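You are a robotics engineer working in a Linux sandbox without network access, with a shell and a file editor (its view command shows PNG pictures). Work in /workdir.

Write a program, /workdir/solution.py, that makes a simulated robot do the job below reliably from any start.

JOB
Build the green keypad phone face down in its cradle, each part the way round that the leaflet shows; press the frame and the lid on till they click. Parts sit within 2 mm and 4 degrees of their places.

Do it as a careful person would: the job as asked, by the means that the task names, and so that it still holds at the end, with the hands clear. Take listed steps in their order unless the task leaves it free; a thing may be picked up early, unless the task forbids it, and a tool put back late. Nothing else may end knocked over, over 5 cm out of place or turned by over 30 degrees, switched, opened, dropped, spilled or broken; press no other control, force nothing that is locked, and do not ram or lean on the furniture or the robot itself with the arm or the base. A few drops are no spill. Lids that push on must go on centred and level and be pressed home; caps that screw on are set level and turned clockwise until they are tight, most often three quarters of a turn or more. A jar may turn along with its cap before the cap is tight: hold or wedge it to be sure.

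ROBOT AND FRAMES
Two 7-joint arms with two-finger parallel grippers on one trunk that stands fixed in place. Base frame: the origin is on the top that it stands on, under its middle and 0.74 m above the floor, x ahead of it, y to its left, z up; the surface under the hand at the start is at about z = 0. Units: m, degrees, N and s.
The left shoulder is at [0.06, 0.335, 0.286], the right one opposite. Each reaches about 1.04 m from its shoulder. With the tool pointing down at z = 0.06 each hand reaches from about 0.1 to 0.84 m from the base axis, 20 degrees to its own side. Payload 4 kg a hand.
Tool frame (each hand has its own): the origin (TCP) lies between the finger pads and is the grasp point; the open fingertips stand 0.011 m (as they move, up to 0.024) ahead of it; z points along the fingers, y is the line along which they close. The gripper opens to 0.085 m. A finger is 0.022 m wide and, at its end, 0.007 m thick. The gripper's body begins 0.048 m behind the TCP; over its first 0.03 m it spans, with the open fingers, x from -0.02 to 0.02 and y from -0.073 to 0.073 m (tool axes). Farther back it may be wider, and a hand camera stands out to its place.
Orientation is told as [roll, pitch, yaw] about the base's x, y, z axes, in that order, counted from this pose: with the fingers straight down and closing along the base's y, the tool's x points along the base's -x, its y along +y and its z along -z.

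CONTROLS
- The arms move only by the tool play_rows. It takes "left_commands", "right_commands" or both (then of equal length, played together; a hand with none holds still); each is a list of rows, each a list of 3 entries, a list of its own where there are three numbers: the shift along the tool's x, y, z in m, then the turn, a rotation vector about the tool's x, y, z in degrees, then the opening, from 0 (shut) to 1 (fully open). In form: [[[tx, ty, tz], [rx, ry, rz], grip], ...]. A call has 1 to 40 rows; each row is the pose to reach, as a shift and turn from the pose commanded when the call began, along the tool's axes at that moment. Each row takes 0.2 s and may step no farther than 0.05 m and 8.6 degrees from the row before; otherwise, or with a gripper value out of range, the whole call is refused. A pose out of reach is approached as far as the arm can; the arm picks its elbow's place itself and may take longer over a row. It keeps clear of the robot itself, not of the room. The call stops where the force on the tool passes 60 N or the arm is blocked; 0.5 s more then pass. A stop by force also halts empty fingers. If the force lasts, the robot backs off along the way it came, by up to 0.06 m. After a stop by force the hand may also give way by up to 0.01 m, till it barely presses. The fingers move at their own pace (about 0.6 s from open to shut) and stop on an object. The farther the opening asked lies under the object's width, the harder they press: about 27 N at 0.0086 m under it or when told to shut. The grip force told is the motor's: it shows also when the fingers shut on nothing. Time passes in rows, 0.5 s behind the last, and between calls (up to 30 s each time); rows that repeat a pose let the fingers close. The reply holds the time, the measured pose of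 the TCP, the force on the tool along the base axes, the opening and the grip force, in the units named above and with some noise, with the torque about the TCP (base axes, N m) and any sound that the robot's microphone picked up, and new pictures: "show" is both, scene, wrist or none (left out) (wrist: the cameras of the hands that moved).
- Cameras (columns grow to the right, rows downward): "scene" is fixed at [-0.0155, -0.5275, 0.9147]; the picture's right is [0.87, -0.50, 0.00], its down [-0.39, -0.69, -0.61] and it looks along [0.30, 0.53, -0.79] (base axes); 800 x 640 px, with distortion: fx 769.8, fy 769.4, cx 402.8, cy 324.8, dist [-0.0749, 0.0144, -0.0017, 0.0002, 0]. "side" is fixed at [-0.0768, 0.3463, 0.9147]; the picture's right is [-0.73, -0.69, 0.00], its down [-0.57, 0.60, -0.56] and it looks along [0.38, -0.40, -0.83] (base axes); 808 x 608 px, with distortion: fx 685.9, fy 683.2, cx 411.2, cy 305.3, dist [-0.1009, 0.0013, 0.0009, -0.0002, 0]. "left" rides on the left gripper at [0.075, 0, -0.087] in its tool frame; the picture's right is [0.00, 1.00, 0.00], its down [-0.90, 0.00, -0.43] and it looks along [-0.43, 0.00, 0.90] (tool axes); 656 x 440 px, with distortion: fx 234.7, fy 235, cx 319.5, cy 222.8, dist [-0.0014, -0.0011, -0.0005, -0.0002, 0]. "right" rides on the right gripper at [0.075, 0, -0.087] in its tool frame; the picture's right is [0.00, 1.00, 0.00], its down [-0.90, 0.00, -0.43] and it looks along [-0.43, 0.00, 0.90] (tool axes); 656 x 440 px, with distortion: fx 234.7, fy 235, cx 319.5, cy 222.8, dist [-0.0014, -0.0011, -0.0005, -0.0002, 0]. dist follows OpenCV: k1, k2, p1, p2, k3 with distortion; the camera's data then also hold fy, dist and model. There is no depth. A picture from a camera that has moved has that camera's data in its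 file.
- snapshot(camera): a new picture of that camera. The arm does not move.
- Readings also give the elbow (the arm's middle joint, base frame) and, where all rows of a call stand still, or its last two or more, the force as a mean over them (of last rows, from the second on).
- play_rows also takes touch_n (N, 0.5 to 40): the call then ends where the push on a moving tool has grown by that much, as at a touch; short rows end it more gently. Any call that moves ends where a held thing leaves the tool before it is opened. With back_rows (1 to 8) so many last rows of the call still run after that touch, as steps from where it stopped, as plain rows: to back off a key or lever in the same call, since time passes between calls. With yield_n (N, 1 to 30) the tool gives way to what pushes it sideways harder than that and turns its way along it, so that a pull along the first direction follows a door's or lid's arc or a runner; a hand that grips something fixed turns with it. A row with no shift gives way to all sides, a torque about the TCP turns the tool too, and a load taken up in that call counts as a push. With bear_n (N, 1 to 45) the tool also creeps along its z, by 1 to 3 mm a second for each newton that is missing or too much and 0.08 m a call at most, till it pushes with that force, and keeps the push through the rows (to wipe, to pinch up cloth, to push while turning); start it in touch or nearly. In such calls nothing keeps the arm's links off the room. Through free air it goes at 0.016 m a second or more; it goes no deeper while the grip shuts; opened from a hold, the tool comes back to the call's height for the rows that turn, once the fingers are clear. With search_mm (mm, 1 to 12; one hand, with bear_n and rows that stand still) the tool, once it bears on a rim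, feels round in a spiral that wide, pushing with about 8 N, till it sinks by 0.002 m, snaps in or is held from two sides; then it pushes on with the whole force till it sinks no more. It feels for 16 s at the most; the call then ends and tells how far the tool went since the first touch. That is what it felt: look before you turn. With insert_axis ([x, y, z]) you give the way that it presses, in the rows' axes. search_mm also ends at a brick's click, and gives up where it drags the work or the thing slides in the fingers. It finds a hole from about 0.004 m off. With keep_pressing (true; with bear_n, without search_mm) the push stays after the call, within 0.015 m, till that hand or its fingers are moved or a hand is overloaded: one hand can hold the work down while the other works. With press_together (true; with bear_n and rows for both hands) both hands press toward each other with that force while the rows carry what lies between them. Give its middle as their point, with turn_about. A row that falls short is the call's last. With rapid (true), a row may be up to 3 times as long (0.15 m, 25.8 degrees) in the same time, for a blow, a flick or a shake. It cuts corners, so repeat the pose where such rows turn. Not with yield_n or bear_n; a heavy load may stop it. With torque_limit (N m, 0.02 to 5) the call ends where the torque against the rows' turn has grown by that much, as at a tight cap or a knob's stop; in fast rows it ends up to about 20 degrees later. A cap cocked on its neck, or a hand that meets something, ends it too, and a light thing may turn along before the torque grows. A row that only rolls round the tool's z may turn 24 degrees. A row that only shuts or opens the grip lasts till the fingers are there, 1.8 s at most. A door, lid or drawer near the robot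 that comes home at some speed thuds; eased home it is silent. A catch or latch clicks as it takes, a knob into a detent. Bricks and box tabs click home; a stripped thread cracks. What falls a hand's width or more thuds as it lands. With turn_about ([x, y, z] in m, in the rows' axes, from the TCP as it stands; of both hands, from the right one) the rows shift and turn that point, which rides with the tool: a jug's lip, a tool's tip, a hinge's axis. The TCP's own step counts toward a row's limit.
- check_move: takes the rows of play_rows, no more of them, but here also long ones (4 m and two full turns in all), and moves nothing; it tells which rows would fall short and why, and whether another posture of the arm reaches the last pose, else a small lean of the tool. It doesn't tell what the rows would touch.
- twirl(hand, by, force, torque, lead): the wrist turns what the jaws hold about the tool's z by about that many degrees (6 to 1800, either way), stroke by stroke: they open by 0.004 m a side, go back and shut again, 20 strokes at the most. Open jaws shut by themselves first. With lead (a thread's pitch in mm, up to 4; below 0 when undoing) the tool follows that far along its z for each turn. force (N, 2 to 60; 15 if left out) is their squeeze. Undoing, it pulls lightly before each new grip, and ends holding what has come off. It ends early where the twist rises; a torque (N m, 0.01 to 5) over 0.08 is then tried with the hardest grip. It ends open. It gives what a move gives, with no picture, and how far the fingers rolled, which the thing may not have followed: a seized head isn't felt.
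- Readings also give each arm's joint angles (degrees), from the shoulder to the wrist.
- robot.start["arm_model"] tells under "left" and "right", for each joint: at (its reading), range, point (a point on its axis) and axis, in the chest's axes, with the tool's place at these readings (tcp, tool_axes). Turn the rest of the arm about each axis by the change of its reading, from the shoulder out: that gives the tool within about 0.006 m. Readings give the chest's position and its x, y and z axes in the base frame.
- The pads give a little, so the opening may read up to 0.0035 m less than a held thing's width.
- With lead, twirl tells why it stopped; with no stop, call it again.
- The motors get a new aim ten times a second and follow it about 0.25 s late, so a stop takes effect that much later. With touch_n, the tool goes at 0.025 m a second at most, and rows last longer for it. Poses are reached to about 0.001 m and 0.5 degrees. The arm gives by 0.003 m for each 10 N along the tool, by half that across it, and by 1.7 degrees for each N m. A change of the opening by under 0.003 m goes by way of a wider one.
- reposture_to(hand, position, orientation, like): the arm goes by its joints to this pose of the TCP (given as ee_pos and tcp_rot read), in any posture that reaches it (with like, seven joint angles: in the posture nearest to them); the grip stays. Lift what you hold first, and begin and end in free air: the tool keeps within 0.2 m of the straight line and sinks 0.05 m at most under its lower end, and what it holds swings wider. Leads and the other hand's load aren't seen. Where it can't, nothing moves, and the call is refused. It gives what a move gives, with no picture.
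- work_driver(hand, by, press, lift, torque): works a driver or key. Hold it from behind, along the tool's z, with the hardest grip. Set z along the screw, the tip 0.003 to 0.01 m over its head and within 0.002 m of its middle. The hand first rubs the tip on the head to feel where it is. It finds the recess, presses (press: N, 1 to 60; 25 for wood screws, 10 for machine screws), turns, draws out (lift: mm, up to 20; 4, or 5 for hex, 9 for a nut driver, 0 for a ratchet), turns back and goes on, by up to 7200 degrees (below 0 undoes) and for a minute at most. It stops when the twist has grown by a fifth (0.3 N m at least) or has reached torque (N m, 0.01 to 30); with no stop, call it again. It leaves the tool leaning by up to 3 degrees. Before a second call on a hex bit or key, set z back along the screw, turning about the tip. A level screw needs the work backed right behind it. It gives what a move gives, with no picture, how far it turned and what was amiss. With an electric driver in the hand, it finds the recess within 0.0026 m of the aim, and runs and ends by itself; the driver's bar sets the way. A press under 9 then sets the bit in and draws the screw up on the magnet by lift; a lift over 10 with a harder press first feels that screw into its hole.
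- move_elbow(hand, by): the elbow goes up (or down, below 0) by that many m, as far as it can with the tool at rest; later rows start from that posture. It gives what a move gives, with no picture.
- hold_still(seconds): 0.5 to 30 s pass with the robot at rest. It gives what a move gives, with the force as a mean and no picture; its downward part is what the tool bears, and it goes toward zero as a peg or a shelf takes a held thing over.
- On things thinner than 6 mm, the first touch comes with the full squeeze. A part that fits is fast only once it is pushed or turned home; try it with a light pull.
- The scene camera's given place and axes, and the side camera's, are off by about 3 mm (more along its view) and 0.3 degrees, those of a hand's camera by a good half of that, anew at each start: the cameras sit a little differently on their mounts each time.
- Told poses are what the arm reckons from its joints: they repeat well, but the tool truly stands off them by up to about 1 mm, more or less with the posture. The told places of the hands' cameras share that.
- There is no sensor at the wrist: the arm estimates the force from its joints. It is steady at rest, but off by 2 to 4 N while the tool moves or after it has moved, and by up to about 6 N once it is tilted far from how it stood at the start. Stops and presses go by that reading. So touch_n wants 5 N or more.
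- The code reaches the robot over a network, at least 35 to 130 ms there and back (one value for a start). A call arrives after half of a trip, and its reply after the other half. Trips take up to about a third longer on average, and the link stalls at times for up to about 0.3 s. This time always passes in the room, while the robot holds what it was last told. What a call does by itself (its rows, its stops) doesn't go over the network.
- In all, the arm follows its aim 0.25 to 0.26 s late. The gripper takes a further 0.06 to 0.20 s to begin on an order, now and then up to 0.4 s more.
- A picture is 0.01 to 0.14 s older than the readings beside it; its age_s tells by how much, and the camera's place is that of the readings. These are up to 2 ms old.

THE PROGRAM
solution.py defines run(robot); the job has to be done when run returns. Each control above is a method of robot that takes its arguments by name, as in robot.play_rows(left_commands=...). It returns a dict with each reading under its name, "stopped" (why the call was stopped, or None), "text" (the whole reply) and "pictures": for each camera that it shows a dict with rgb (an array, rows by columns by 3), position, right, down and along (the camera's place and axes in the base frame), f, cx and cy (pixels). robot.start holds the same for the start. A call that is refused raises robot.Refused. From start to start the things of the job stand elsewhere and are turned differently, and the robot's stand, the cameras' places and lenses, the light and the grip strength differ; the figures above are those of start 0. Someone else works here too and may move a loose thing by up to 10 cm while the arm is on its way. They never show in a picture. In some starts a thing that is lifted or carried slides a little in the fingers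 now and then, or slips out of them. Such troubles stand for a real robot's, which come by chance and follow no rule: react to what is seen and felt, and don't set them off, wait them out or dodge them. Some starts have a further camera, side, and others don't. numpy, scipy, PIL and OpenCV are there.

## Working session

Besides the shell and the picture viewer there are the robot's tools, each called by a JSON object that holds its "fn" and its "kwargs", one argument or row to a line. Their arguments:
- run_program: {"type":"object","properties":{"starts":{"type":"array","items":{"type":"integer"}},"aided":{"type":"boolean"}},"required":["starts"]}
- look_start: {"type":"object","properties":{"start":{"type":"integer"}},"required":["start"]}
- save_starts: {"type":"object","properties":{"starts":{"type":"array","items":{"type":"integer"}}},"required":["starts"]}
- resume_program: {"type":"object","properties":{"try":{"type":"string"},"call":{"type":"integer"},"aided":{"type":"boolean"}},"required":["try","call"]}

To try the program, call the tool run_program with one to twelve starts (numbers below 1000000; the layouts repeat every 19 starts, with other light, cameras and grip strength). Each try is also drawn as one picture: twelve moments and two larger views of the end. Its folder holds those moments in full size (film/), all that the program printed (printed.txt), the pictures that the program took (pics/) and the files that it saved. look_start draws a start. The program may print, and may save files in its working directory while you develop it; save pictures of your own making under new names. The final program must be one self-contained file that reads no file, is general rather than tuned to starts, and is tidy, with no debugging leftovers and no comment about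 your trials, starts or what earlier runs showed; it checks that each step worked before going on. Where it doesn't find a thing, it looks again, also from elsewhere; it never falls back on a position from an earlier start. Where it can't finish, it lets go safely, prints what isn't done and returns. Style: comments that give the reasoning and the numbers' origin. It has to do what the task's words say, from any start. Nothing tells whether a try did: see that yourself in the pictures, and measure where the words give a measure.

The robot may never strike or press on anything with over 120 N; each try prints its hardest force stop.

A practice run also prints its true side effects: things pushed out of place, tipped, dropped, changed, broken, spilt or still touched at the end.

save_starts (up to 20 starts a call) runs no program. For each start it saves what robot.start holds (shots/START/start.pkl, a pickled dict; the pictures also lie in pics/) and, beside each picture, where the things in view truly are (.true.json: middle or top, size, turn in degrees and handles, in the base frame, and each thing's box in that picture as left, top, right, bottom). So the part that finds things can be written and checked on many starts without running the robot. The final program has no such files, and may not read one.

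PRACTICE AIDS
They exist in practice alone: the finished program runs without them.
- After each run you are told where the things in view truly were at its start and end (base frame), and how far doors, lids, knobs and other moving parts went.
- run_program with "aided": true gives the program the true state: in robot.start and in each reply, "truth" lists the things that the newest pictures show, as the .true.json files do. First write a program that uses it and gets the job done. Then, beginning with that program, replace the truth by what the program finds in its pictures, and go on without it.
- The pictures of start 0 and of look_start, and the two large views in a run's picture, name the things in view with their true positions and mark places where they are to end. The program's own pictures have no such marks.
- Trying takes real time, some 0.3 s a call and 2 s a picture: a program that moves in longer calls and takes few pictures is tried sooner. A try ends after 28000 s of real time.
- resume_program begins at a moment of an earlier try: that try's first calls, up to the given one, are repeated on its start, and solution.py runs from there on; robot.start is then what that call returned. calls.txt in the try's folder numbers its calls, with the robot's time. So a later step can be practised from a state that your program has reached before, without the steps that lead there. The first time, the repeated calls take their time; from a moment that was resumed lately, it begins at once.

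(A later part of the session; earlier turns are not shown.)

```bash
cd /workdir && sed -n 330,832p src/50_task.py | head -260
```

```text
    def ground(self, part, points, margin=0):
        """How high the mat or anything known on it stands at each of these points, this part aside."""
        heights = np.zeros(len(points))
        for thing, pose in self.things(part):
            inside = covers(thing.body, pose, points, margin)
            if inside.any():
                depth = thing.body.top - apply(np.linalg.inv(pose), points)[:, 2]
                heights = np.maximum(heights, (points[:, 2] + depth) * inside)
        return heights

    def hindrance(self, part, tool, opening, margin=0):
        """How deep the fingers would reach into anything but this part."""
        points = apply(tool, finger_points(opening))
        return max(0.0, (self.ground(part, points, margin) - points[:, 2]).max())

    def plan(self, step, pose, goal):
        """The best grip that an arm can take at the part's pose and bring to the goal, or None. The costs count
        like degrees of lean."""
        options = []
        for turned, handle in [(turned, handle) for turned in np.arange(0, 360, step.symmetry or 30)
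                               for handle in handles_at(step, pose @ turn(z=turned))]:
            start = pose @ turn(z=turned)
            place = start @ handle.place
            failures = sum(apart(place, failed) < 4 and norm(np.cross(place[:3, 1], failed[:3, 1])) < 0.08
                           for failed in self.record.failed)
            cost = handle.cost + 25 * failures + abs(wrap(heading(start) - heading(goal))) / 4
            leans = [0] if step.part.small and norm(handle.place[:2, 3]) else range(-40, 41, 5)
            for arm, flip, lean in itertools.product(self.arms.values(), (180, 0), leans):
                # Upright fingers hold best, and the camera sees best from the upper side of a lean.
                awkward = abs(lean) * (2 if step.part.height < 6.5 else 1) + 15 * (lean * (flip - 90) > 0)
                options.append((cost + awkward + 3 * (flip == 0) + 4 * (arm is not self.arm),
                                arm, turned, handle, lean, flip))
        best, least = None, np.inf
        for cost, arm, turned, handle, lean, flip in sorted(options, key=lambda option: option[0]):
            if cost >= least:
                break
            start, hold = pose @ turn(z=turned), holding(handle, lean, flip)
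            margin = min(self.room.margin(arm.side, shift(z=z) @ place @ hold)
                         for place in (start, goal) for z in (0, LOOK_HEIGHT))
            cost += 3 * max(0, 12 - margin) + 20 * sum(grip.arm is arm and norm(rotvec(between(grip.hold, hold))) < 15
                                                       for grip in self.record.unreached)
            if margin <= 0 or cost >= least:
                continue
            # A millimetre of hindrance may be an error of the pictures; each further one costs pad on the walls.
            # Things may also stand 3 mm from where they seem to.
            extra, opening = min((extra + sum(price * max(0, self.hindrance(step.part, start @ hold, opening, near) - 1)
                                              for near, price in ((0, 9), (3, 3))), opening)
                                 for extra, opening in ((0, handle.width + 8), (5, handle.width + 4.5)))
            cost += extra
            if cost < least and margin < 40:   # far from all limits the way between the two is free as well
                first, last = (shift(z=LOOK_HEIGHT) @ place @ hold for place in (start, goal))
                twist = posture(arm.side, first, 20)[2]
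                cost += 8 * max(0, 6 - self.room.route(arm.side, first, last, twist, opening)[1])
            if cost < least:
                best, least = Grip(arm, turned, handle, hold, opening), cost
        self.record.grip = best
        return best

    def cramp(self, step, pose, margin=0):
        """The hindrance to the fingers at the freest handle of a part at this pose."""
        return min(self.hindrance(step.part, pose @ holding(handle, 0, 0), handle.width + 4.5, margin)
                   for handle in handles_at(step, pose))

    def failures_at(self, part, pose):
        return sum(covers(part.body, pose, failed[:3, 3], 8) for failed in self.record.failed)

    def ways_out(self, step, pose):
        """The ways to drag a part: each as its cost, the shut fingers on the part's top, and the shift."""
        part = step.part
        rim, top = apply(pose, part.rim), apply(pose, (step.pad[0], 0, step.pad[1]))

        def blocked(push):   # how much of the rim would be inside other things or within 30 mm of the leaflet
            return np.mean((self.ground(part, rim + push) > rim[:, 2] + 1.5) | ~self.allowing()(rim + push + (30, 0, 0)))

        for angle in range(0, 360, 15):
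            direction = turn(z=angle)[:3, 0]
            # Next to a wall only the fingers' narrow side gets near enough, and only over the part's far edge.
            tools = [fingertips_on(top + ahead * direction, angle) for ahead in (0, 5, min(10, part.width / 2 + 7))]
            tool = next((tool for tool in tools if self.hindrance(part, tool, 0, 1) < 0.5), None)
            for distance in range(5, 141, 5) if tool is not None else ():
                push = direction * distance
                if blocked(push) > blocked(0) or self.hindrance(part, shift(*push) @ tool, 0) > 0.5:
                    break
                if distance >= 15 and distance % 10:
                    under = self.ground(part, rim + push, 2)
                    cramp = self.cramp(step, level(shift(*push) @ pose, under.max()), 4)
                    yield 12 * max(1, cramp) + 15 * (np.ptp(under) > 1) + distance / 4, tool, shift(*push)

    def drag(self, step, pose):
        """Slide a part that has fallen among other things to where the fingers have more room. The fingertips' rubber
        grips its top better than the mat holds it. Returns about where it is then, or None if there is no way."""
        if self.on_phone(pose):   # its guides are in the way
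            return None
        for _, tool, push in sorted(self.ways_out(step, pose), key=lambda way: way[0]):
            options = [(min(self.room.margin(arm.side, place) for place in (either, push @ either)), arm, either)
                       for arm in self.arms.values() for either in (tool, tool @ turn(z=180))]
            margin, arm, tool = max(options, key=lambda option: min(option[0], 10) + (option[1] is self.arm))
            if margin > 0:
                print(f"The {step.part.name} leaves no room for the fingers.")
                self.use(arm)
                arm.opening = 0.0
                arm.travel(shift(z=15) @ tool)
                arm.feel(shift(z=-8) @ tool, 1.5)
                arm.send(straight(arm.aim, push @ arm.aim, 3.6), bear_n=7)   # the reading is off by up to 4 N
                self.note("dragged", step.part, [], push @ pose, norm(push[:3, 3]), 0)
                arm.rise(max(10, CARRY_HEIGHT - tips_height(arm.aim, 0)))
                self.record.failed = []
                return push @ pose
        return None

    def look_over(self, grip, pose):
        """Two close views of a part at this pose, the last from over the grip."""
        arm, over = grip.arm, shift(z=LOOK_HEIGHT) @ pose @ grip.hold
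        self.use(arm)
        arm.opening = FULL_OPENING
        steps = ((0, 50, 0), (0, -50, 0), (0, 50, 25), (0, -50, 25), (45, 0, 0), (-45, 0, 0), (0, 0, 30))
        beside = arm.freest([shift(*apply(turn(z=heading(over)), step)) @ over for step in steps])
        views = []
        for stop in (beside, over):
            arm.travel(stop)
            views.append(arm.look())
        return views

    def approach(self, step):
        """Bring a hand over the part, face up, and measure it from two sides; returns the grip and the part's pose."""
        part, record, leads, drags = step.part, self.record, self.leads(step), 0
        for _ in range(16):
            guess = self.lying[part] if part in self.lying else next(leads, None)
            if guess is None:
                break
            grip, pose = self.plan(step, guess, self.seat(step)), None
            if grip:
                views = self.look_over(grip, guess @ turn(z=grip.turned))
                pose = self.measure(step, views, guess, 16, 45)
            self.lying.pop(part, None)
            if pose is not None and apart(guess, pose) < 10 and norm(rotvec(between(guess, pose))) < 12:
                self.lying[part] = record.last_seen = pose
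                stuck = self.cramp(step, pose) > 2.5 + 2 * drags or self.failures_at(part, pose) > 1
                moved = self.drag(step, pose) if stuck else None
                if moved is not None:
                    self.lying[part], drags = moved, drags + 1
                    continue
                grip = record.grip = self.plan(step, pose, self.seat(step)) or grip   # the close look may change it
                pose = pose @ turn(z=grip.turned)
                self.use(grip.arm)
                grip.arm.opening = FULL_OPENING
                grip.arm.travel(shift(z=LOOK_HEIGHT) @ pose @ grip.hold)
                return grip, pose
            if grip and pose is None:   # someone may have moved it by up to 100 mm
                pose = self.measure(step, views[1:], guess, 110, 360)
            if grip and pose is None and part.small:
                pose = self.right(step, guess)
                leads = leads if pose is None else self.leads(step)
            if pose is None:
                record.mistaken.append(guess)
            else:
                self.lying[part] = record.last_seen = pose
        record.mistaken = []
        raise Trouble(f"the {part.name} is not to be found")

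    def see_held(self, step, view, held, just_gripped=False):
        """The held part in the tool's frame. The pads fix its place across them and its yaw.

        The camera rides along, so a shift along the pads and one along the fingers look much alike. Closing may lift
        a part by a millimetre or two and does not shift it; later on, a larger change has to be a slide."""
        def loose(along, up):
            roll, pitch = (0.3, 0.3) if part.small else (2.0, 2.0)
            return (along, 0.4, up, roll, pitch, 0.3) if abs(held[1, 1]) > 0.7 else (0.4, along, up, pitch, roll, 0.3)

        part, start = step.part, view.tool @ held
        pose, support = fit(part.edges, [view], start, loose(0.3, 1.5) if just_gripped else loose(0.6, 0.5))
        if support < FAIR_SUPPORT or abs(between(start, pose)[2, 3]) > 2.5:
            pose, support = fit(part.edges, [view], search(part, [view], start, 12, [0], 0.7)[1], loose(3, 0.5))
        self.note("held", part, [view], pose, 0, support)
        # Between the fingers a small part may lie in shade too deep to show its edges.
        return between(view.tool, pose) if support > FAIR_SUPPORT else held

    def pick(self, step, grip, pose):
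        """Take the part up; returns its pose in the tool's frame."""
        part, arm, handle = step.part, grip.arm, grip.handle
        self.record.failed.append(pose @ handle.place)
        arm.opening = handle.width + 8
        # High enough for the fingers to be over whatever stands beside the part.
        lift = max(part.height + 4 - handle.place[2, 3], self.hindrance(part, pose @ grip.hold, arm.opening, 3) + 3)
        arm.move(lifted(grip, pose, lift), 12)
        view = arm.look()
        pose, support = fit(part.edges, [view], pose, spread(step, 2, 2, 0.3, 0.3, 1), rough=3)
        self.note("last", part, [view], pose, 0, support)
        if support < FAIR_SUPPORT:
            raise Trouble(f"the {part.name} is no longer under the hand")
        # Two pictures give the height to 1 mm, a touch beside the walls to 0.3 mm: the fingertips come down on the
        # part's own ground, on the board under its stand, or beside the can on the logic board.
        floors = [part.body.top] if part is LOGIC_BOARD else [0, BOARD_LEVEL - STAND_LEVEL]
        if grip.opening != arm.opening:
            arm.set_opening(grip.opening)
        arm.move(lifted(grip, pose, lift))
        arm.feel(lifted(grip, pose, floors[-1] - 7 - handle.place[2, 3]), 1.5)
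        floor = tips_height(between(pose @ handle.place, arm.pose), arm.width) + handle.place[2, 3]
        self.note("ground", part, [], pose, floor, 0)
        if self.on_phone(pose):   # there the fingers may have gone down past its base
            floor = max(floor, min(0, self.seat(step)[2, 3] - pose[2, 3]))
        elif tilt(pose) < 2.5 or part is LOGIC_BOARD:
            for height in floors:
                if abs(floor - height) < 3:
                    pose, floor = pose @ shift(z=floor - height), height
                    pose = fit(part.edges, [view], pose, spread(step, 2, 2, 0.01, 0.3, 1))[0]
        if floor > handle.place[2, 3] + handle.depth - 1.2:
            raise Trouble(f"the fingers met something on the way down to the {part.name}")
        arm.settle(lifted(grip, pose, max(-1.5 * self.record.misses, floor + 0.5 - handle.place[2, 3])), 0.45)
        # Fingers that shut in one go flick a light part up when one of them meets it first. So they first push it to
        # the middle without clamping it; 3 mm under its width then squeeze with about 10 N.
        arm.set_opening(handle.width + 1.2)
        arm.set_opening(handle.width - 3)
        if arm.holds() and arm.squeeze < FIRM:
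            arm.set_opening(handle.width - 6.5)
        self.note("closed", part, [], pose, arm.width, arm.squeeze)
        if abs(arm.width - handle.width) > 2 or not arm.holds():
            self.record.misses += 1
            raise Trouble(f"the fingers closed to {arm.width:.1f} mm on the {part.name}")
        # Closing centres the part and squares it to the pads; its height and its place along the pads stay.
        x, _, z = between(arm.pose, pose @ grip.hold)[:3, 3]
        held = shift(x, 0, z) @ np.linalg.inv(grip.hold)
        arm.rise(max(12, CARRY_HEIGHT - tips_height(arm.pose, arm.width, apply(held, part.rim))), 5)
        del self.lying[part]
        self.record.failed.pop()
        return self.see_held(step, arm.look(), held, just_gripped=True)

    # ---- turning a small part face up

    def find_clearing(self):
        """An arm and a spot of bare mat, with a heading, where that arm can lean its hand both ways."""
        self.survey()
        points = grid(level(self.cradle, 0), 75, 4.0)
        bare = (paint_maps(self.views, points, ["mat"])["mat"] < 0.45) & self.allowing()(points)
        space = cv2.distanceTransform(np.pad(bare, 1).astype(np.uint8), cv2.DIST_L2, 5)[1:-1:5, 1:-1:5] * 4
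        holds = [holding(walls(15, 0.3, 6, [0])[0], lean, 0) for lean in (0, *TURNING_LEANS)]
        options = []
        # The leaning fingers need 36 mm of bare mat all round.
        for point in points[::5, ::5][space >= min(36, 0.8 * space.max())]:
            for arm, angle in itertools.product(self.arms.values(), range(0, 360, 45)):
                spot = shift(*point) @ turn(z=angle)
                margin = min(self.room.margin(arm.side, shift(z=40) @ spot @ hold) for hold in holds)
                options.append((min(margin, 35) - apart(spot, self.cradle) / 10, arm, spot))
        return max(options, key=lambda option: option[0])[1:]

    def outline(self, step, guess):
        """A tumbled part near the guess as a plain block with its pose, or None. It is looked at from straight above,
        where its place does not depend on its height."""
        part, allowed = step.part, self.allowing(self.lookalikes(step, tumbled=True))
        for _ in range(2):
            poses = [shift(*guess[:2, 3], guess[2, 3] + 45) @ turn(z=heading(self.arm.aim) + angle) @ DOWN
                     @ shift(-TOLD_MOUNT[0, 3]) for angle in (0, 45, -45, 90, -90, 135, -135, 180)]
            arms = [arm for arm in self.arms.values() if self.room.margin(arm.side, arm.freest(poses)) > 0]
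            if not arms:
                return None
            self.use(self.arm if self.arm in arms else arms[0])
            self.arm.travel(self.arm.freest(poses))
            view = self.arm.look()
            patches = [patch for patch in find_tumbled(part, view, level(guess) @ shift(z=part.height), 40, 0.4, 3.5)
                       if allowed(patch[0][:3, 3])]
```

```bash
cd /workdir && sed -n 590,832p src/50_task.py
```

```text
            if not patches:
                return None
            pose, short, long = min(patches, key=lambda patch: apart(patch[0], guess))
            pose = level(pose, self.ground(part, pose[None, :3, 3])[0])
            moved, guess = norm((pose - guess)[:3, 3]), pose
            self.note("outline", part, [view], pose, long, short)
            if moved < 5:
                break
        # Of the part's three sizes, the one that is not seen is its height now.
        _, _, height = min(itertools.permutations((part.length, part.width, part.height)),
                           key=lambda sizes: abs(sizes[0] - short) + abs(sizes[1] - long))
        return block(part.name, short, long, height, part.body.paint), pose

    def right(self, step, guess):
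        """Bring a small part that lies on its back or side a quarter turn on, or first to a spot with room for that.
        Returns where it is then, or None if it isn't near the guess.

        All turns go the same way about the part's long level axis, so its face is up after three at the most."""
        found = self.outline(step, guess)
        if found is None or self.failures_at(*found) > 3:
            return None
        body, pose = found
        print(f"The {step.part.name} does not lie face up.")
        if self.clearing is None:
            self.clearing = self.find_clearing()
        arm, clearing = self.clearing
        pose = pose @ turn(z=180 * (abs(wrap(heading(pose) - heading(clearing))) > 90))
        # The pad's corner goes 2 mm past the part's middle, which shortens its fall when it is let go.
        handle = walls(body.width, 0.3, 13, [0])[0]
        first, second = (holding(handle, lean, 0) for lean in TURNING_LEANS)
        if apart(pose, clearing) > 20 or self.room.margin(arm.side, level(pose, 20) @ first) < 0:
            tumbled = step._replace(part=body, handles=sides(body, 0.3), symmetry=180, pad=(0, body.height))
            stuck = self.cramp(tumbled, pose) > 2.5 or self.failures_at(body, pose) > 1
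            moved = self.drag(tumbled, pose) if stuck and body.height < 8 else None   # a taller one would topple
            grip = self.plan(tumbled, pose, clearing)
            if moved is not None or grip is None:
                return moved
            arm, handle, first, second = grip.arm, grip.handle, grip.hold, grip.hold
            pose = pose @ turn(z=grip.turned)
        self.lying[step.part] = pose
        self.record.failed.append(pose @ handle.place)
        self.use(arm)
        arm.opening = handle.width + 8
        arm.travel(shift(z=25) @ pose @ first)
        arm.feel(level(pose, -5) @ first, 1.5)
        arm.rise(1.0)
        while arm.squeeze < 8 and arm.opening > 0:
            arm.set_opening(max(0.0, arm.opening - 3.5))
        self.note("grabbed", step.part, [], pose, arm.width, arm.squeeze)
        if not arm.holds():
            raise Trouble(f"the fingers missed the tumbled {step.part.name}")
        arm.rise(max(10, CARRY_HEIGHT - tips_height(arm.pose, arm.width)), 5)
        del self.lying[step.part]
        self.record.failed.pop()
        over = shift(z=CARRY_HEIGHT) @ clearing
        arm.travel(over @ first)
        arm.move(over @ second)
        arm.move(shift(z=15) @ clearing @ second, 10)
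        arm.feel(shift(z=-5) @ clearing @ second)
        arm.rise(0.7)
        arm.set_opening(arm.width + 4)
        arm.rise(CARRY_HEIGHT)
        self.note("turned", step.part, [], clearing, first is not second, 0)
        return clearing

    # ---- placing

    def place(self, step, held):
        part, arm = step.part, self.arm
        width = arm.width
        arm.travel(shift(z=step.rim + 10) @ self.seat(step) @ np.linalg.inv(held), load=apply(held, part.rim))
        self.lying[part] = self.seat(step)   # the first place to look if it slips out from now on
        for again in (True, False):
            if not arm.holds():
                raise Trouble(f"the {part.name} has left the fingers")
            view = arm.look()
            held = self.see_held(step, view, held)
            self.sight_base(step, [view], [view.tool @ held])
            goal = self.seat(step) @ np.linalg.inv(held)
            if again:
                arm.move(shift(z=step.rim + 3) @ goal)
        # Thin parts sink below the shell's wall. Fingers that open on that wall would drag the shell out of the
        # cradle, so they stay 0.8 mm over it and the part falls the last 3 mm into its guides.
        fall = (self.cradle[2, 3] + SHELL_WALL + 0.8 - tips_height(goal, width)) * (step.base is SHELL)
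        arm.settle(shift(z=fall if fall > 0 else step.rim + 0.8) @ goal)
        self.note("over", part, [], arm.pose @ held, 0, 0)
        if fall <= 0:
            arm.feel(shift(z=-5) @ goal)   # the arm gives 0.3 mm a newton, so a touch is felt 2 mm past the contact
        self.note("down", part, [], arm.pose @ held, arm.pose[2, 3] - goal[2, 3], fall)
        arm.set_opening(width + 2.5)
        arm.rise(part.height + 3, 3)

    def inspect(self, step):
        """How the part lies relative to its seat, from a slanting view and one from nearly above."""
        part, arm = step.part, self.arm
        arm.opening = FULL_OPENING
        slanting = shift(z=max(0.0, self.seat(step)[2, 3] + part.height + 28 - arm.aim[2, 3])) @ arm.aim
        above = arm.freest([shift(*apply(turn(z=heading(slanting)), aside)) @ slanting
                            for aside in ((55, 0, 0), (0, 50, 0), (0, -50, 0))])
        views = []
        for stop in (slanting, above):
            arm.move(stop)
            views.append(arm.look())
        self.sight_base(step, views, [self.seat(step)] * 2)
        seat = self.seat(step)
        pose, support = fit(part.edges, views, seat, spread(step, 3, 3, 2, 2, 5))
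        if support < 0.75:
            misfit, start = search(part, views, shift(z=step.rim) @ seat, 12, angles_for(step, 30), 0.7)
            pose, support = max((pose, support), fit(part.edges, views, start, spread(step, 3, 3, 2, 4, 5)),
                                key=lambda found: found[1])
        self.note("seated", part, views, pose, 0, support)
        if support < FAIR_SUPPORT:
            raise Trouble(f"the {part.name} is not to be seen at its place")
        return between(seat, pose)

    def touch_top(self, step, offset):
        """Put the shut fingertips on a part that lies at this offset from its seat; returns how far its top stands
        over where it belongs."""
        arm, (u, z) = self.arm, step.pad
        seat = self.seat(step)
        top, home = apply(seat @ offset, (u, 0, z)), apply(seat, (u, 0, z))
        tool = arm.freest([fingertips_on(top, heading(arm.aim) + angle) for angle in (0, 90, -90, 180)])
        arm.opening = 0.0
        arm.travel(shift(z=max(10.0, arm.aim[2, 3] - tool[2, 3])) @ tool, height=0)
        arm.move(shift(z=5) @ tool, 10)
        if not arm.feel(shift(z=-7) @ tool):
            raise Trouble(f"the fingertips did not meet the {step.part.name}")
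        height = tips_height(arm.pose, 0) - home[2]
        self.note("touch", step.part, [], arm.pose, height, offset[2, 3])
        return height

    def nudge(self, step, offset):
        """With the fingertips on a part that rests on its guides, slide it to its seat and once round that. As it
        drops in, the push fades."""
        arm, seat = self.arm, level(self.seat(step))
        start = shift(z=-1.3) @ arm.pose   # 1.3 mm past the touch press with about 4 N
        home = seat @ np.linalg.inv(level(offset, 0)) @ between(seat, start)
        circle = [shift(1.2 * np.cos(angle), 1.2 * np.sin(angle)) @ home for angle in np.radians(range(0, 361, 45))]
        arm.send([start] + straight(start, home, 1.5, 2.0) + circle + [home])
        self.note("slid", step.part, [], arm.pose, arm.force[2], arm.pose[2, 3] - start[2, 3])
        arm.aim = arm.pose.copy()

    def clicked(self):
        return any("snap" in arm.heard for arm in self.arms.values())

    def press(self, step):
        """With the fingertips on the part, press till it has clicked; the touch that set it down may have done it."""
        for force in (15, 30, 44):
            self.arm.send([self.arm.aim] * 8, bear_n=force)
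            self.note("press", step.part, [], self.arm.pose, force, self.clicked())
            if self.clicked():
                return

    def make_sure(self, step):
        """See and feel that the part that was set down is home, and help it there if it is only just off.

        Off its seat a part rides 2 mm or more up on a guide. The limits below lie between that and the errors of
        picture and touch, which are up to 0.8 mm, 1 degree of lean and 3 degrees of yaw for the small parts."""
        part, home = step.part, False
        for tries_left in (3, 2, 1, 0):
            offset = self.inspect(step)
            off, yaw = norm(offset[:2, 3]), abs(heading(offset))
            flat = part.small or offset[2, 3] < 1 and tilt(offset) < 1.5
            if home and (self.clicked() or off < 1.5 and yaw < 3.5 and flat or off < 2 and not tries_left):
                self.built[part] = self.built[step.base] @ step.seat @ level(offset, 0)
                self.lying.pop(part, None)
                return
            if not self.clicked() and (off > 5 or yaw > 10 or not tries_left):
                break
            height = self.touch_top(step, offset)
            if part in CLICKING:
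                if not self.clicked() and (off > 1.5 or yaw > 1.5 or tries_left < 3):
                    self.nudge(step, offset)
                else:
                    self.press(step)
                if not self.clicked() and tries_left < 3:
                    self.press(step)
                home = self.clicked()
            else:
                home = height < 0.8
                if not (home and off < 1.5 and yaw < 3.5 and flat):
                    self.nudge(step, offset)
            self.arm.rise(10, 4)
        self.lying[part] = self.seat(step) @ offset
        raise Trouble(f"the {part.name} did not go home")

    def let_go(self, reset=False):
        """Set down what the hand may hold, right where it is, and lift the hand clear. To reset the arm is to park
        it, which gets it out of an awkward posture."""
        arm = self.arm
        try:
            arm.aim = arm.pose.copy()
            if arm.holds():
                arm.feel(shift(z=-tips_height(arm.pose, arm.width) - 3) @ arm.aim, 4.5)
                arm.rise(1.0)
            arm.set_opening(min(arm.width + 6, FULL_OPENING))
            arm.rise(max(0.0, CARRY_HEIGHT - tips_height(arm.pose, arm.width)))
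            if reset:
                arm.park()
        except Trouble as trouble:
            print(f"While letting go, {trouble}.")

    def install(self, step):
        record = self.record = Record(self.lying.get(step.part, self.cradle))
        for arm in self.arms.values():
            arm.heard = ""
        checked = False   # whether the part has been looked over in the phone since it was last held
        for _ in range(10):
            try:
                if not (step.part in CLICKING and self.clicked()):   # else a lift would take the phone along
                    grip, pose = self.approach(step)
                    seat = self.seat(step)
                    # A part that slipped out over its seat may have fallen right in.
                    if checked or apart(pose, seat) > 3 or abs(wrap(heading(pose) - heading(seat), step.symmetry or 1)) > 8:
                        checked = False
                        self.place(step, self.pick(step, grip, pose))
                checked = True
                return self.make_sure(step)
            except Trouble as trouble:
                print(f"Trying again: {trouble}.")
                self.note("trouble", step.part, [], self.arm.pose, 0, 0)
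                record.lost_at = self.arm.pose
                if isinstance(trouble, OutOfReach) and record.grip:
                    record.unreached.append(record.grip)
                self.let_go(reset=isinstance(trouble, OutOfReach))
        raise Trouble(f"the {step.part.name} could not be put in")

    def assemble(self):
        self.take_stock()
        for step in STEPS:
            self.install(step)
        self.arm.rise(80, 30)


def run(robot):
    job = Job(robot)
    try:
        job.assemble()
        print("The phone is built; the frame and the lid have clicked.")
    except Trouble as trouble:
        job.let_go()
        print(f"Not done: {trouble}. Not in place:", ", ".join(step.part.name for step in STEPS
                                                               if step.part not in job.built))
```

```bash
cd /workdir && cat src/40_arm.py
```

```text
# ------------------------------------------------------------------ the arms

DOWN = turn(y=180)               # the tool with its fingers straight down
PAD_HALF_WIDTH = 11.0
CARRY_HEIGHT = 38.0              # of fingertips and load: the open phone, the tallest thing on the way, is 30 mm high
UPPER_ARM, FOREARM, WRIST_TO_TCP = 421.0, 314.0, 310.0   # distances between the joints of arm_model
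SHOULDER = {"left": np.array([60.0, 335.0, 286.0]), "right": np.array([60.0, -335.0, 286.0])}
OUTWARD = {"left": 1.0, "right": -1.0}

# Balls (x, y, z, radius; tool frame) that cover fingers, knuckles, body, wrist and cameras.
HAND_BALLS = np.array([
    [0, 0, 12, 15], [0, 38, 2, 16], [0, -38, 2, 16], [0, 40, -22, 22], [0, -40, -22, 22], [0, 45, -60, 28],
    [0, -45, -60, 28], [0, 0, -95, 45], [0, 0, -145, 45], [0, 0, -200, 46], [0, 0, -255, 46], [0, 0, -310, 50],
    [78, 0, -98, 30], [55, 25, -170, 30], [55, -25, -170, 30], [-50, 0, -120, 28]], float)
# Capsules (end, end, radius) round the two arm bases and the trunk's foot, plate and pole. They include the distance
# at which the robot stops by itself.
ROBOT_BODY = [((60, 332, 0), (60, 332, 290), 57), ((60, -332, 0), (60, -332, 290), 57), ((0, 0, 0), (0, 0, 20), 52),
              ((-90, 0, 95), (50, 0, 95), 35), ((0, 0, 100), (-170, 0, 900), 20)]
# The other arm's upper arm, as it stands when it is parked.
PARKED = {"left": (SHOULDER["right"], (130, -458, 680), 52), "right": (SHOULDER["left"], (130, 458, 680), 52)}
NO_LOAD = np.zeros((0, 3))


def tips_height(pose, opening, load=NO_LOAD):
    """The height of the lowest corner of the fingertips, and of a load (points in the tool's frame)."""
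    tips = corners((-PAD_HALF_WIDTH, PAD_HALF_WIDTH), (-opening / 2, opening / 2), (tip_reach(opening),))
    return apply(pose, np.vstack([tips, load]))[:, 2].min()


def posture(side, pose, swivel):
    """Span from shoulder to wrist, bend and twist of the wrist, and balls that cover hand and forearm.

    swivel is how far the elbow leans outward from its highest place."""
    wrist = apply(pose, [0, 0, -WRIST_TO_TCP])
    span = norm(wrist - SHOULDER[side])
    line = (wrist - SHOULDER[side]) / span
    foot = np.clip((UPPER_ARM ** 2 - FOREARM ** 2 + span ** 2) / (2 * span), 0, UPPER_ARM - 1)
    up = np.array([0, 0, 1.0]) - line * line[2]
    up /= norm(up)
    lean = np.radians(swivel)
    off_line = up * np.cos(lean) + np.cross(up, line) * OUTWARD[side] * np.sin(lean)
    elbow = SHOULDER[side] + foot * line + np.sqrt(UPPER_ARM ** 2 - foot ** 2) * off_line
    forearm = (wrist - elbow) / norm(wrist - elbow)
    tool_y, tool_z = pose[:3, 1], pose[:3, 2]
    hinge = np.cross(tool_z, forearm)
    bend = np.degrees(np.arctan2(norm(hinge), forearm @ tool_z))
    twist = np.degrees(np.arctan2(np.cross(hinge, tool_y) @ tool_z, hinge @ tool_y))
    centres = np.vstack([apply(pose, HAND_BALLS[:, :3]), np.linspace(elbow, wrist, 5)])
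    return span, bend, twist, centres, np.r_[HAND_BALLS[:, 3], [48.0] * 5]


def straight(start, goal, step, turn_step=8.0, extra_turns=0):
    """Poses from start to goal: a straight line, the heading turning evenly (by extra full turns if asked)."""
    swing = wrap(heading(goal) - heading(start))
    rest = rotvec(between(turn(z=swing) @ start, goal))
    swing += 360 * extra_turns
    way = goal[:3, 3] - start[:3, 3]
    count = int(np.ceil(max(1, norm(way) / step, (abs(swing) + norm(rest)) / turn_step)))
    poses = []
    for share in np.arange(1, count + 1) / count:
        pose = turn(z=swing * share) @ start @ turn(*(rest * share))
        pose[:3, 3] = start[:3, 3] + way * share
        poses.append(pose)
    return poses


def arc(side, start, goal, extra_turns=0):
    """Like straight, but the wrist swings round the shoulder, so that it never comes nearer than at the ends."""
    def wrist_spot(pose):
        x, y, _ = apply(pose, [0, 0, -WRIST_TO_TCP]) - SHOULDER[side]
        return complex(x, y)

    first, last = np.log(wrist_spot(start)), np.log(wrist_spot(goal))
    for step in (36.0, 28.0, 20.0, 12.0):
        poses = straight(start, goal, step, step * 2 / 9, extra_turns)
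        for index, pose in enumerate(poses, 1):
            offset = np.exp(first + (last - first) * index / len(poses)) - wrist_spot(pose)
            pose[:2, 3] += offset.real, offset.imag
        if max(norm(b[:3, 3] - a[:3, 3]) for a, b in zip([start] + poses, poses)) < 45:   # a row may step 50 mm
            break
    return poses


def upright(pose):
    """The pose with the same wrist spot, heading and height whose fingers point straight down."""
    x, y, _ = apply(pose, [0, 0, -WRIST_TO_TCP])
    return shift(x, y, pose[2, 3]) @ turn(z=heading(pose)) @ DOWN


class Room:
    """What the arms must keep off: the robot's own body and the leaflet."""

    def __init__(self):
        # The leaflet's foot is the line x = a + b y. Until it is seen it is taken to stand close.
        self.leaflet_foot = (450.0, 0.0)

    def clearance(self, side, centres, radii):
        gaps = []
        for start, end, radius in ROBOT_BODY + [PARKED[side]]:
            start, axis = np.array(start, float), np.subtract(end, start)
            share = np.clip((centres - start) @ axis / (axis @ axis), 0, 1)
            gaps.append(np.linalg.norm(centres - start - share[:, None] * axis, axis=1) - radius)
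        # The leaflet's face leans back by 30 degrees.
        a, b = self.leaflet_foot
        gaps.append((a + b * centres[:, 1] - centres[:, 0]) * 0.866 + centres[:, 2] * 0.5)
        return float((np.array(gaps) - radii).min())

    def margin(self, side, pose, load=NO_LOAD):
        """The least spare (mm or degrees) to any limit of the arm or to an obstacle; below 0 the pose is barred."""
        best = -np.inf
        for swivel in (10, 30):
            span, bend, twist, centres, radii = posture(side, pose, swivel)
            # Things on the table are up to 25 mm high; only the fingers (the first five balls) go down among them.
            over_table = (centres[:, 2] - radii)[5:].min() - 25
            clear = self.clearance(side, np.vstack([centres, apply(pose, load)]), np.r_[radii, np.zeros(len(load))]) - 5
            # The elbow's range of 2 to 145 degrees allows spans of 243 to 735 mm.
            joints = span - 250, 724 - span, 2 * (110 - bend), 2 * (bend - 6), 2 * (165 - abs(twist))
            best = max(best, min(over_table, clear, *joints))
        return best

    def route(self, side, start, goal, twist, opening, load=NO_LOAD, height=CARRY_HEIGHT):
        """The clearest of a few ways on which fingertips and load cross at this height or above it, and its margin."""
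        def raised(pose, z):
            return shift(z=max(0.0, z - tips_height(pose, opening, load))) @ pose

        def at_hub(y):   # open space in front of the trunk, where the hand can turn
            return lambda pose: shift(330, y * OUTWARD[side], pose[2, 3]) @ turn(z=heading(pose)) @ DOWN

        def margin(poses):
            return min(self.margin(side, pose, load) for pose in poses)

        best, enough = (None, -np.inf), min(margin([start, goal]) - 3, 10)
        for z, hubs, uprightly in itertools.product((height, max(height, 150.0)), ([], [at_hub(30)], [at_hub(-170)]), (0, 1)):
            ends = [start, raised(start, z)], [goal, raised(goal, z)]
            for detour, end in itertools.product([upright] * uprightly + hubs, ends):
                end.append(raised(detour(end[-1]), z))
            stops = ends[0] + ends[1][::-1]
            ways = []
            for extra in (0, 1, -1):
                poses = [pose for index, (a, b) in enumerate(zip(stops, stops[1:]), 1) if not np.allclose(a, b)
                         for pose in arc(side, a, b, extra * (index == len(ends[0])))] or [goal]
                twists = np.unwrap([twist] + [posture(side, pose, 20)[2] for pose in poses], period=360)
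                ways.append((abs(twists[-1]), poses))
            # The last joint cannot pass +-175 degrees, so only one sense of turning ends inside its range.
            poses = min(ways, key=lambda way: way[0])[1]
            best = max(best, (poses, margin(poses)), key=lambda way: way[1])
            if best[1] >= enough:
                break
        return best


class Arm:
    def __init__(self, robot, side, room):
        self.robot, self.side, self.room = robot, side, room
        self.mount, self.gain = TOLD_MOUNT, None  # the camera's true place and its colour balance, once measured
        self.parked = False
        self.opening = FULL_OPENING               # as asked
        self.heard = ""
        self.read(robot.start)
        self.aim = self.pose.copy()               # the commanded pose, from which rows count

    def read(self, reply):
        roll, pitch, yaw = reply[self.side + "_tcp_rot"]
        place = shift(*np.multiply(reply[self.side + "_ee_pos"], 1000))
        self.pose = place @ turn(z=yaw) @ turn(y=pitch) @ turn(x=roll) @ DOWN
        self.width = reply[self.side + "_gripper_width"] * 1000
        self.squeeze = reply[self.side + "_finger_force"]
        self.force = np.array(reply[self.side + "_force"])
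        self.joints = reply[self.side + "_joint angles"]
        self.heard += str(reply.get("heard") or "")
        self.reply = reply

    def call(self, control, **arguments):
        try:
            self.read(control(**arguments))
        except self.robot.Refused as refusal:
            raise OutOfReach(f"the robot refused a move ({refusal})") from None

    def holds(self):
        return self.squeeze > 3 and self.width > max(2, self.opening)

    def send(self, poses, **options):
        grip = float(np.clip(self.opening / FULL_OPENING, 0, 1))
        steps = [between(self.aim, pose) for pose in poses]
        rows = [[(step[:3, 3] / 1000).tolist(), rotvec(step).tolist(), grip] for step in steps]
        self.call(self.robot.play_rows, **{self.side + "_commands": rows}, show="none", **options)
        self.aim = self.pose.copy() if self.reply["stopped"] or "bear_n" in options else poses[-1]
        return self.reply["stopped"]

    def misses(self, distance, angle):
        miss = between(self.aim, self.pose)
        return norm(miss[:3, 3]) > distance or norm(rotvec(miss)) > angle

    def play(self, poses):
        """Go through the poses in free air."""
        self.parked, loaded = False, self.holds()
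        # 18 rows keep a call's turn under 180 degrees, where a rotation vector would flip.
        for first in range(0, len(poses), 18):
            stopped = self.send(poses[first:first + 18])
            if stopped or self.misses(20, 6):
                break
        if not stopped and self.misses(1.3, 0.8):   # after a fast swing the arm may still be catching up
            stopped = self.send([self.aim] * 2)
        if not stopped and self.misses(1.3, 0.8) and not self.misses(20, 6):
            # Rows are relative, so an aim that was taken from a reading drifts off on a long way.
            self.aim = self.pose.copy()
            stopped = self.send(straight(self.aim, poses[-1], 10) + poses[-1:])
        if loaded and not self.holds():
            raise Trouble("the part has slipped out of the fingers")
        if "left the tool" in str(stopped):   # fingers that were only pressed against something report that too
            nearest = min(range(len(poses)), key=lambda index: norm(between(self.pose, poses[index])[:3, 3]))
            self.play(straight(self.aim, poses[nearest], 10) + poses[nearest + 1:])
        elif stopped or self.misses(4, 2.5):
            self.aim = self.pose.copy()
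            raise OutOfReach(f"the {self.side} hand did not get to its pose ({stopped or 'the arm fell short'})")

    def feel(self, goal, step=1.0, force=6.0):
        """Go toward the goal until something is touched; tells whether it was. The force reading wanders by 4 N."""
        self.parked = False
        return bool(self.send(straight(self.aim, goal, step)[-40:], touch_n=force))

    def move(self, goal, step=30.0):
        self.play(straight(self.aim, goal, step))

    def rise(self, height, step=10.0):
        self.move(shift(z=height) @ self.aim, step)

    def settle(self, goal, tolerance=0.35):
        """Come down onto a pose until it is met closely. The joints stick, so the hand lands some 0.3 mm off and
        ignores small corrections: it has to lift and land anew."""
        for _ in range(5):
            over = shift(z=3) @ goal
            self.play(straight(self.aim, over, 10) + [over, goal, goal])
            miss = self.pose[:3, 3] - goal[:3, 3]
            if norm(miss * (1, 1, 0.7)) < tolerance:
                return
            self.aim = shift(*miss / 2) @ self.aim   # part of a miss comes back each time

    def set_opening(self, opening):
        self.opening = opening
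        self.send([self.aim] * 2)

    def freest(self, poses):
        """The first of these poses with 5 mm to spare, else the one with the most."""
        return max(poses, key=lambda pose: min(self.room.margin(self.side, pose), 5))

    def travel(self, goal, **options):
        twist, opening = self.joints[6] * OUTWARD[self.side], min(self.opening, self.width)
        self.play(self.room.route(self.side, self.aim, goal, twist, opening, **options)[0])

    def park(self):
        """Swing out to the side with the elbow up, which leaves the whole table to the other arm."""
        if self.parked:
            return
        outward = OUTWARD[self.side]
        self.travel(shift(150, 720 * outward, 200) @ turn(z=180 + 77 * outward) @ DOWN, height=140)
        if self.joints[1] < 0:   # with the shoulder bent over backward its first joint would soon meet its end
            self.aim = self.pose.copy()
            self.call(self.robot.reposture_to, hand=self.side, position=self.reply[self.side + "_ee_pos"],
                      orientation=self.reply[self.side + "_tcp_rot"], like=[-77, 20, 0, 104, 0, 57, 0])
        self.call(self.robot.move_elbow, hand=self.side, by=0.3)
        self.parked = True

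    def snapshot(self):
        """A picture with the pose and the opening that it was taken at."""
        return self.robot.snapshot(camera=self.side)["pictures"][self.side], self.pose, self.width

    def look(self):
        return View(*self.snapshot(), self.mount, self.gain)

    def calibrate(self, snapshots):
        """Colour balance and mount of the camera, from pictures of the mat with the fingers wide open."""
        self.gain = colour_gain([picture for picture, _, _ in snapshots])
        self.mount = find_mount([View(*snapshot, TOLD_MOUNT, self.gain) for snapshot in snapshots])
```

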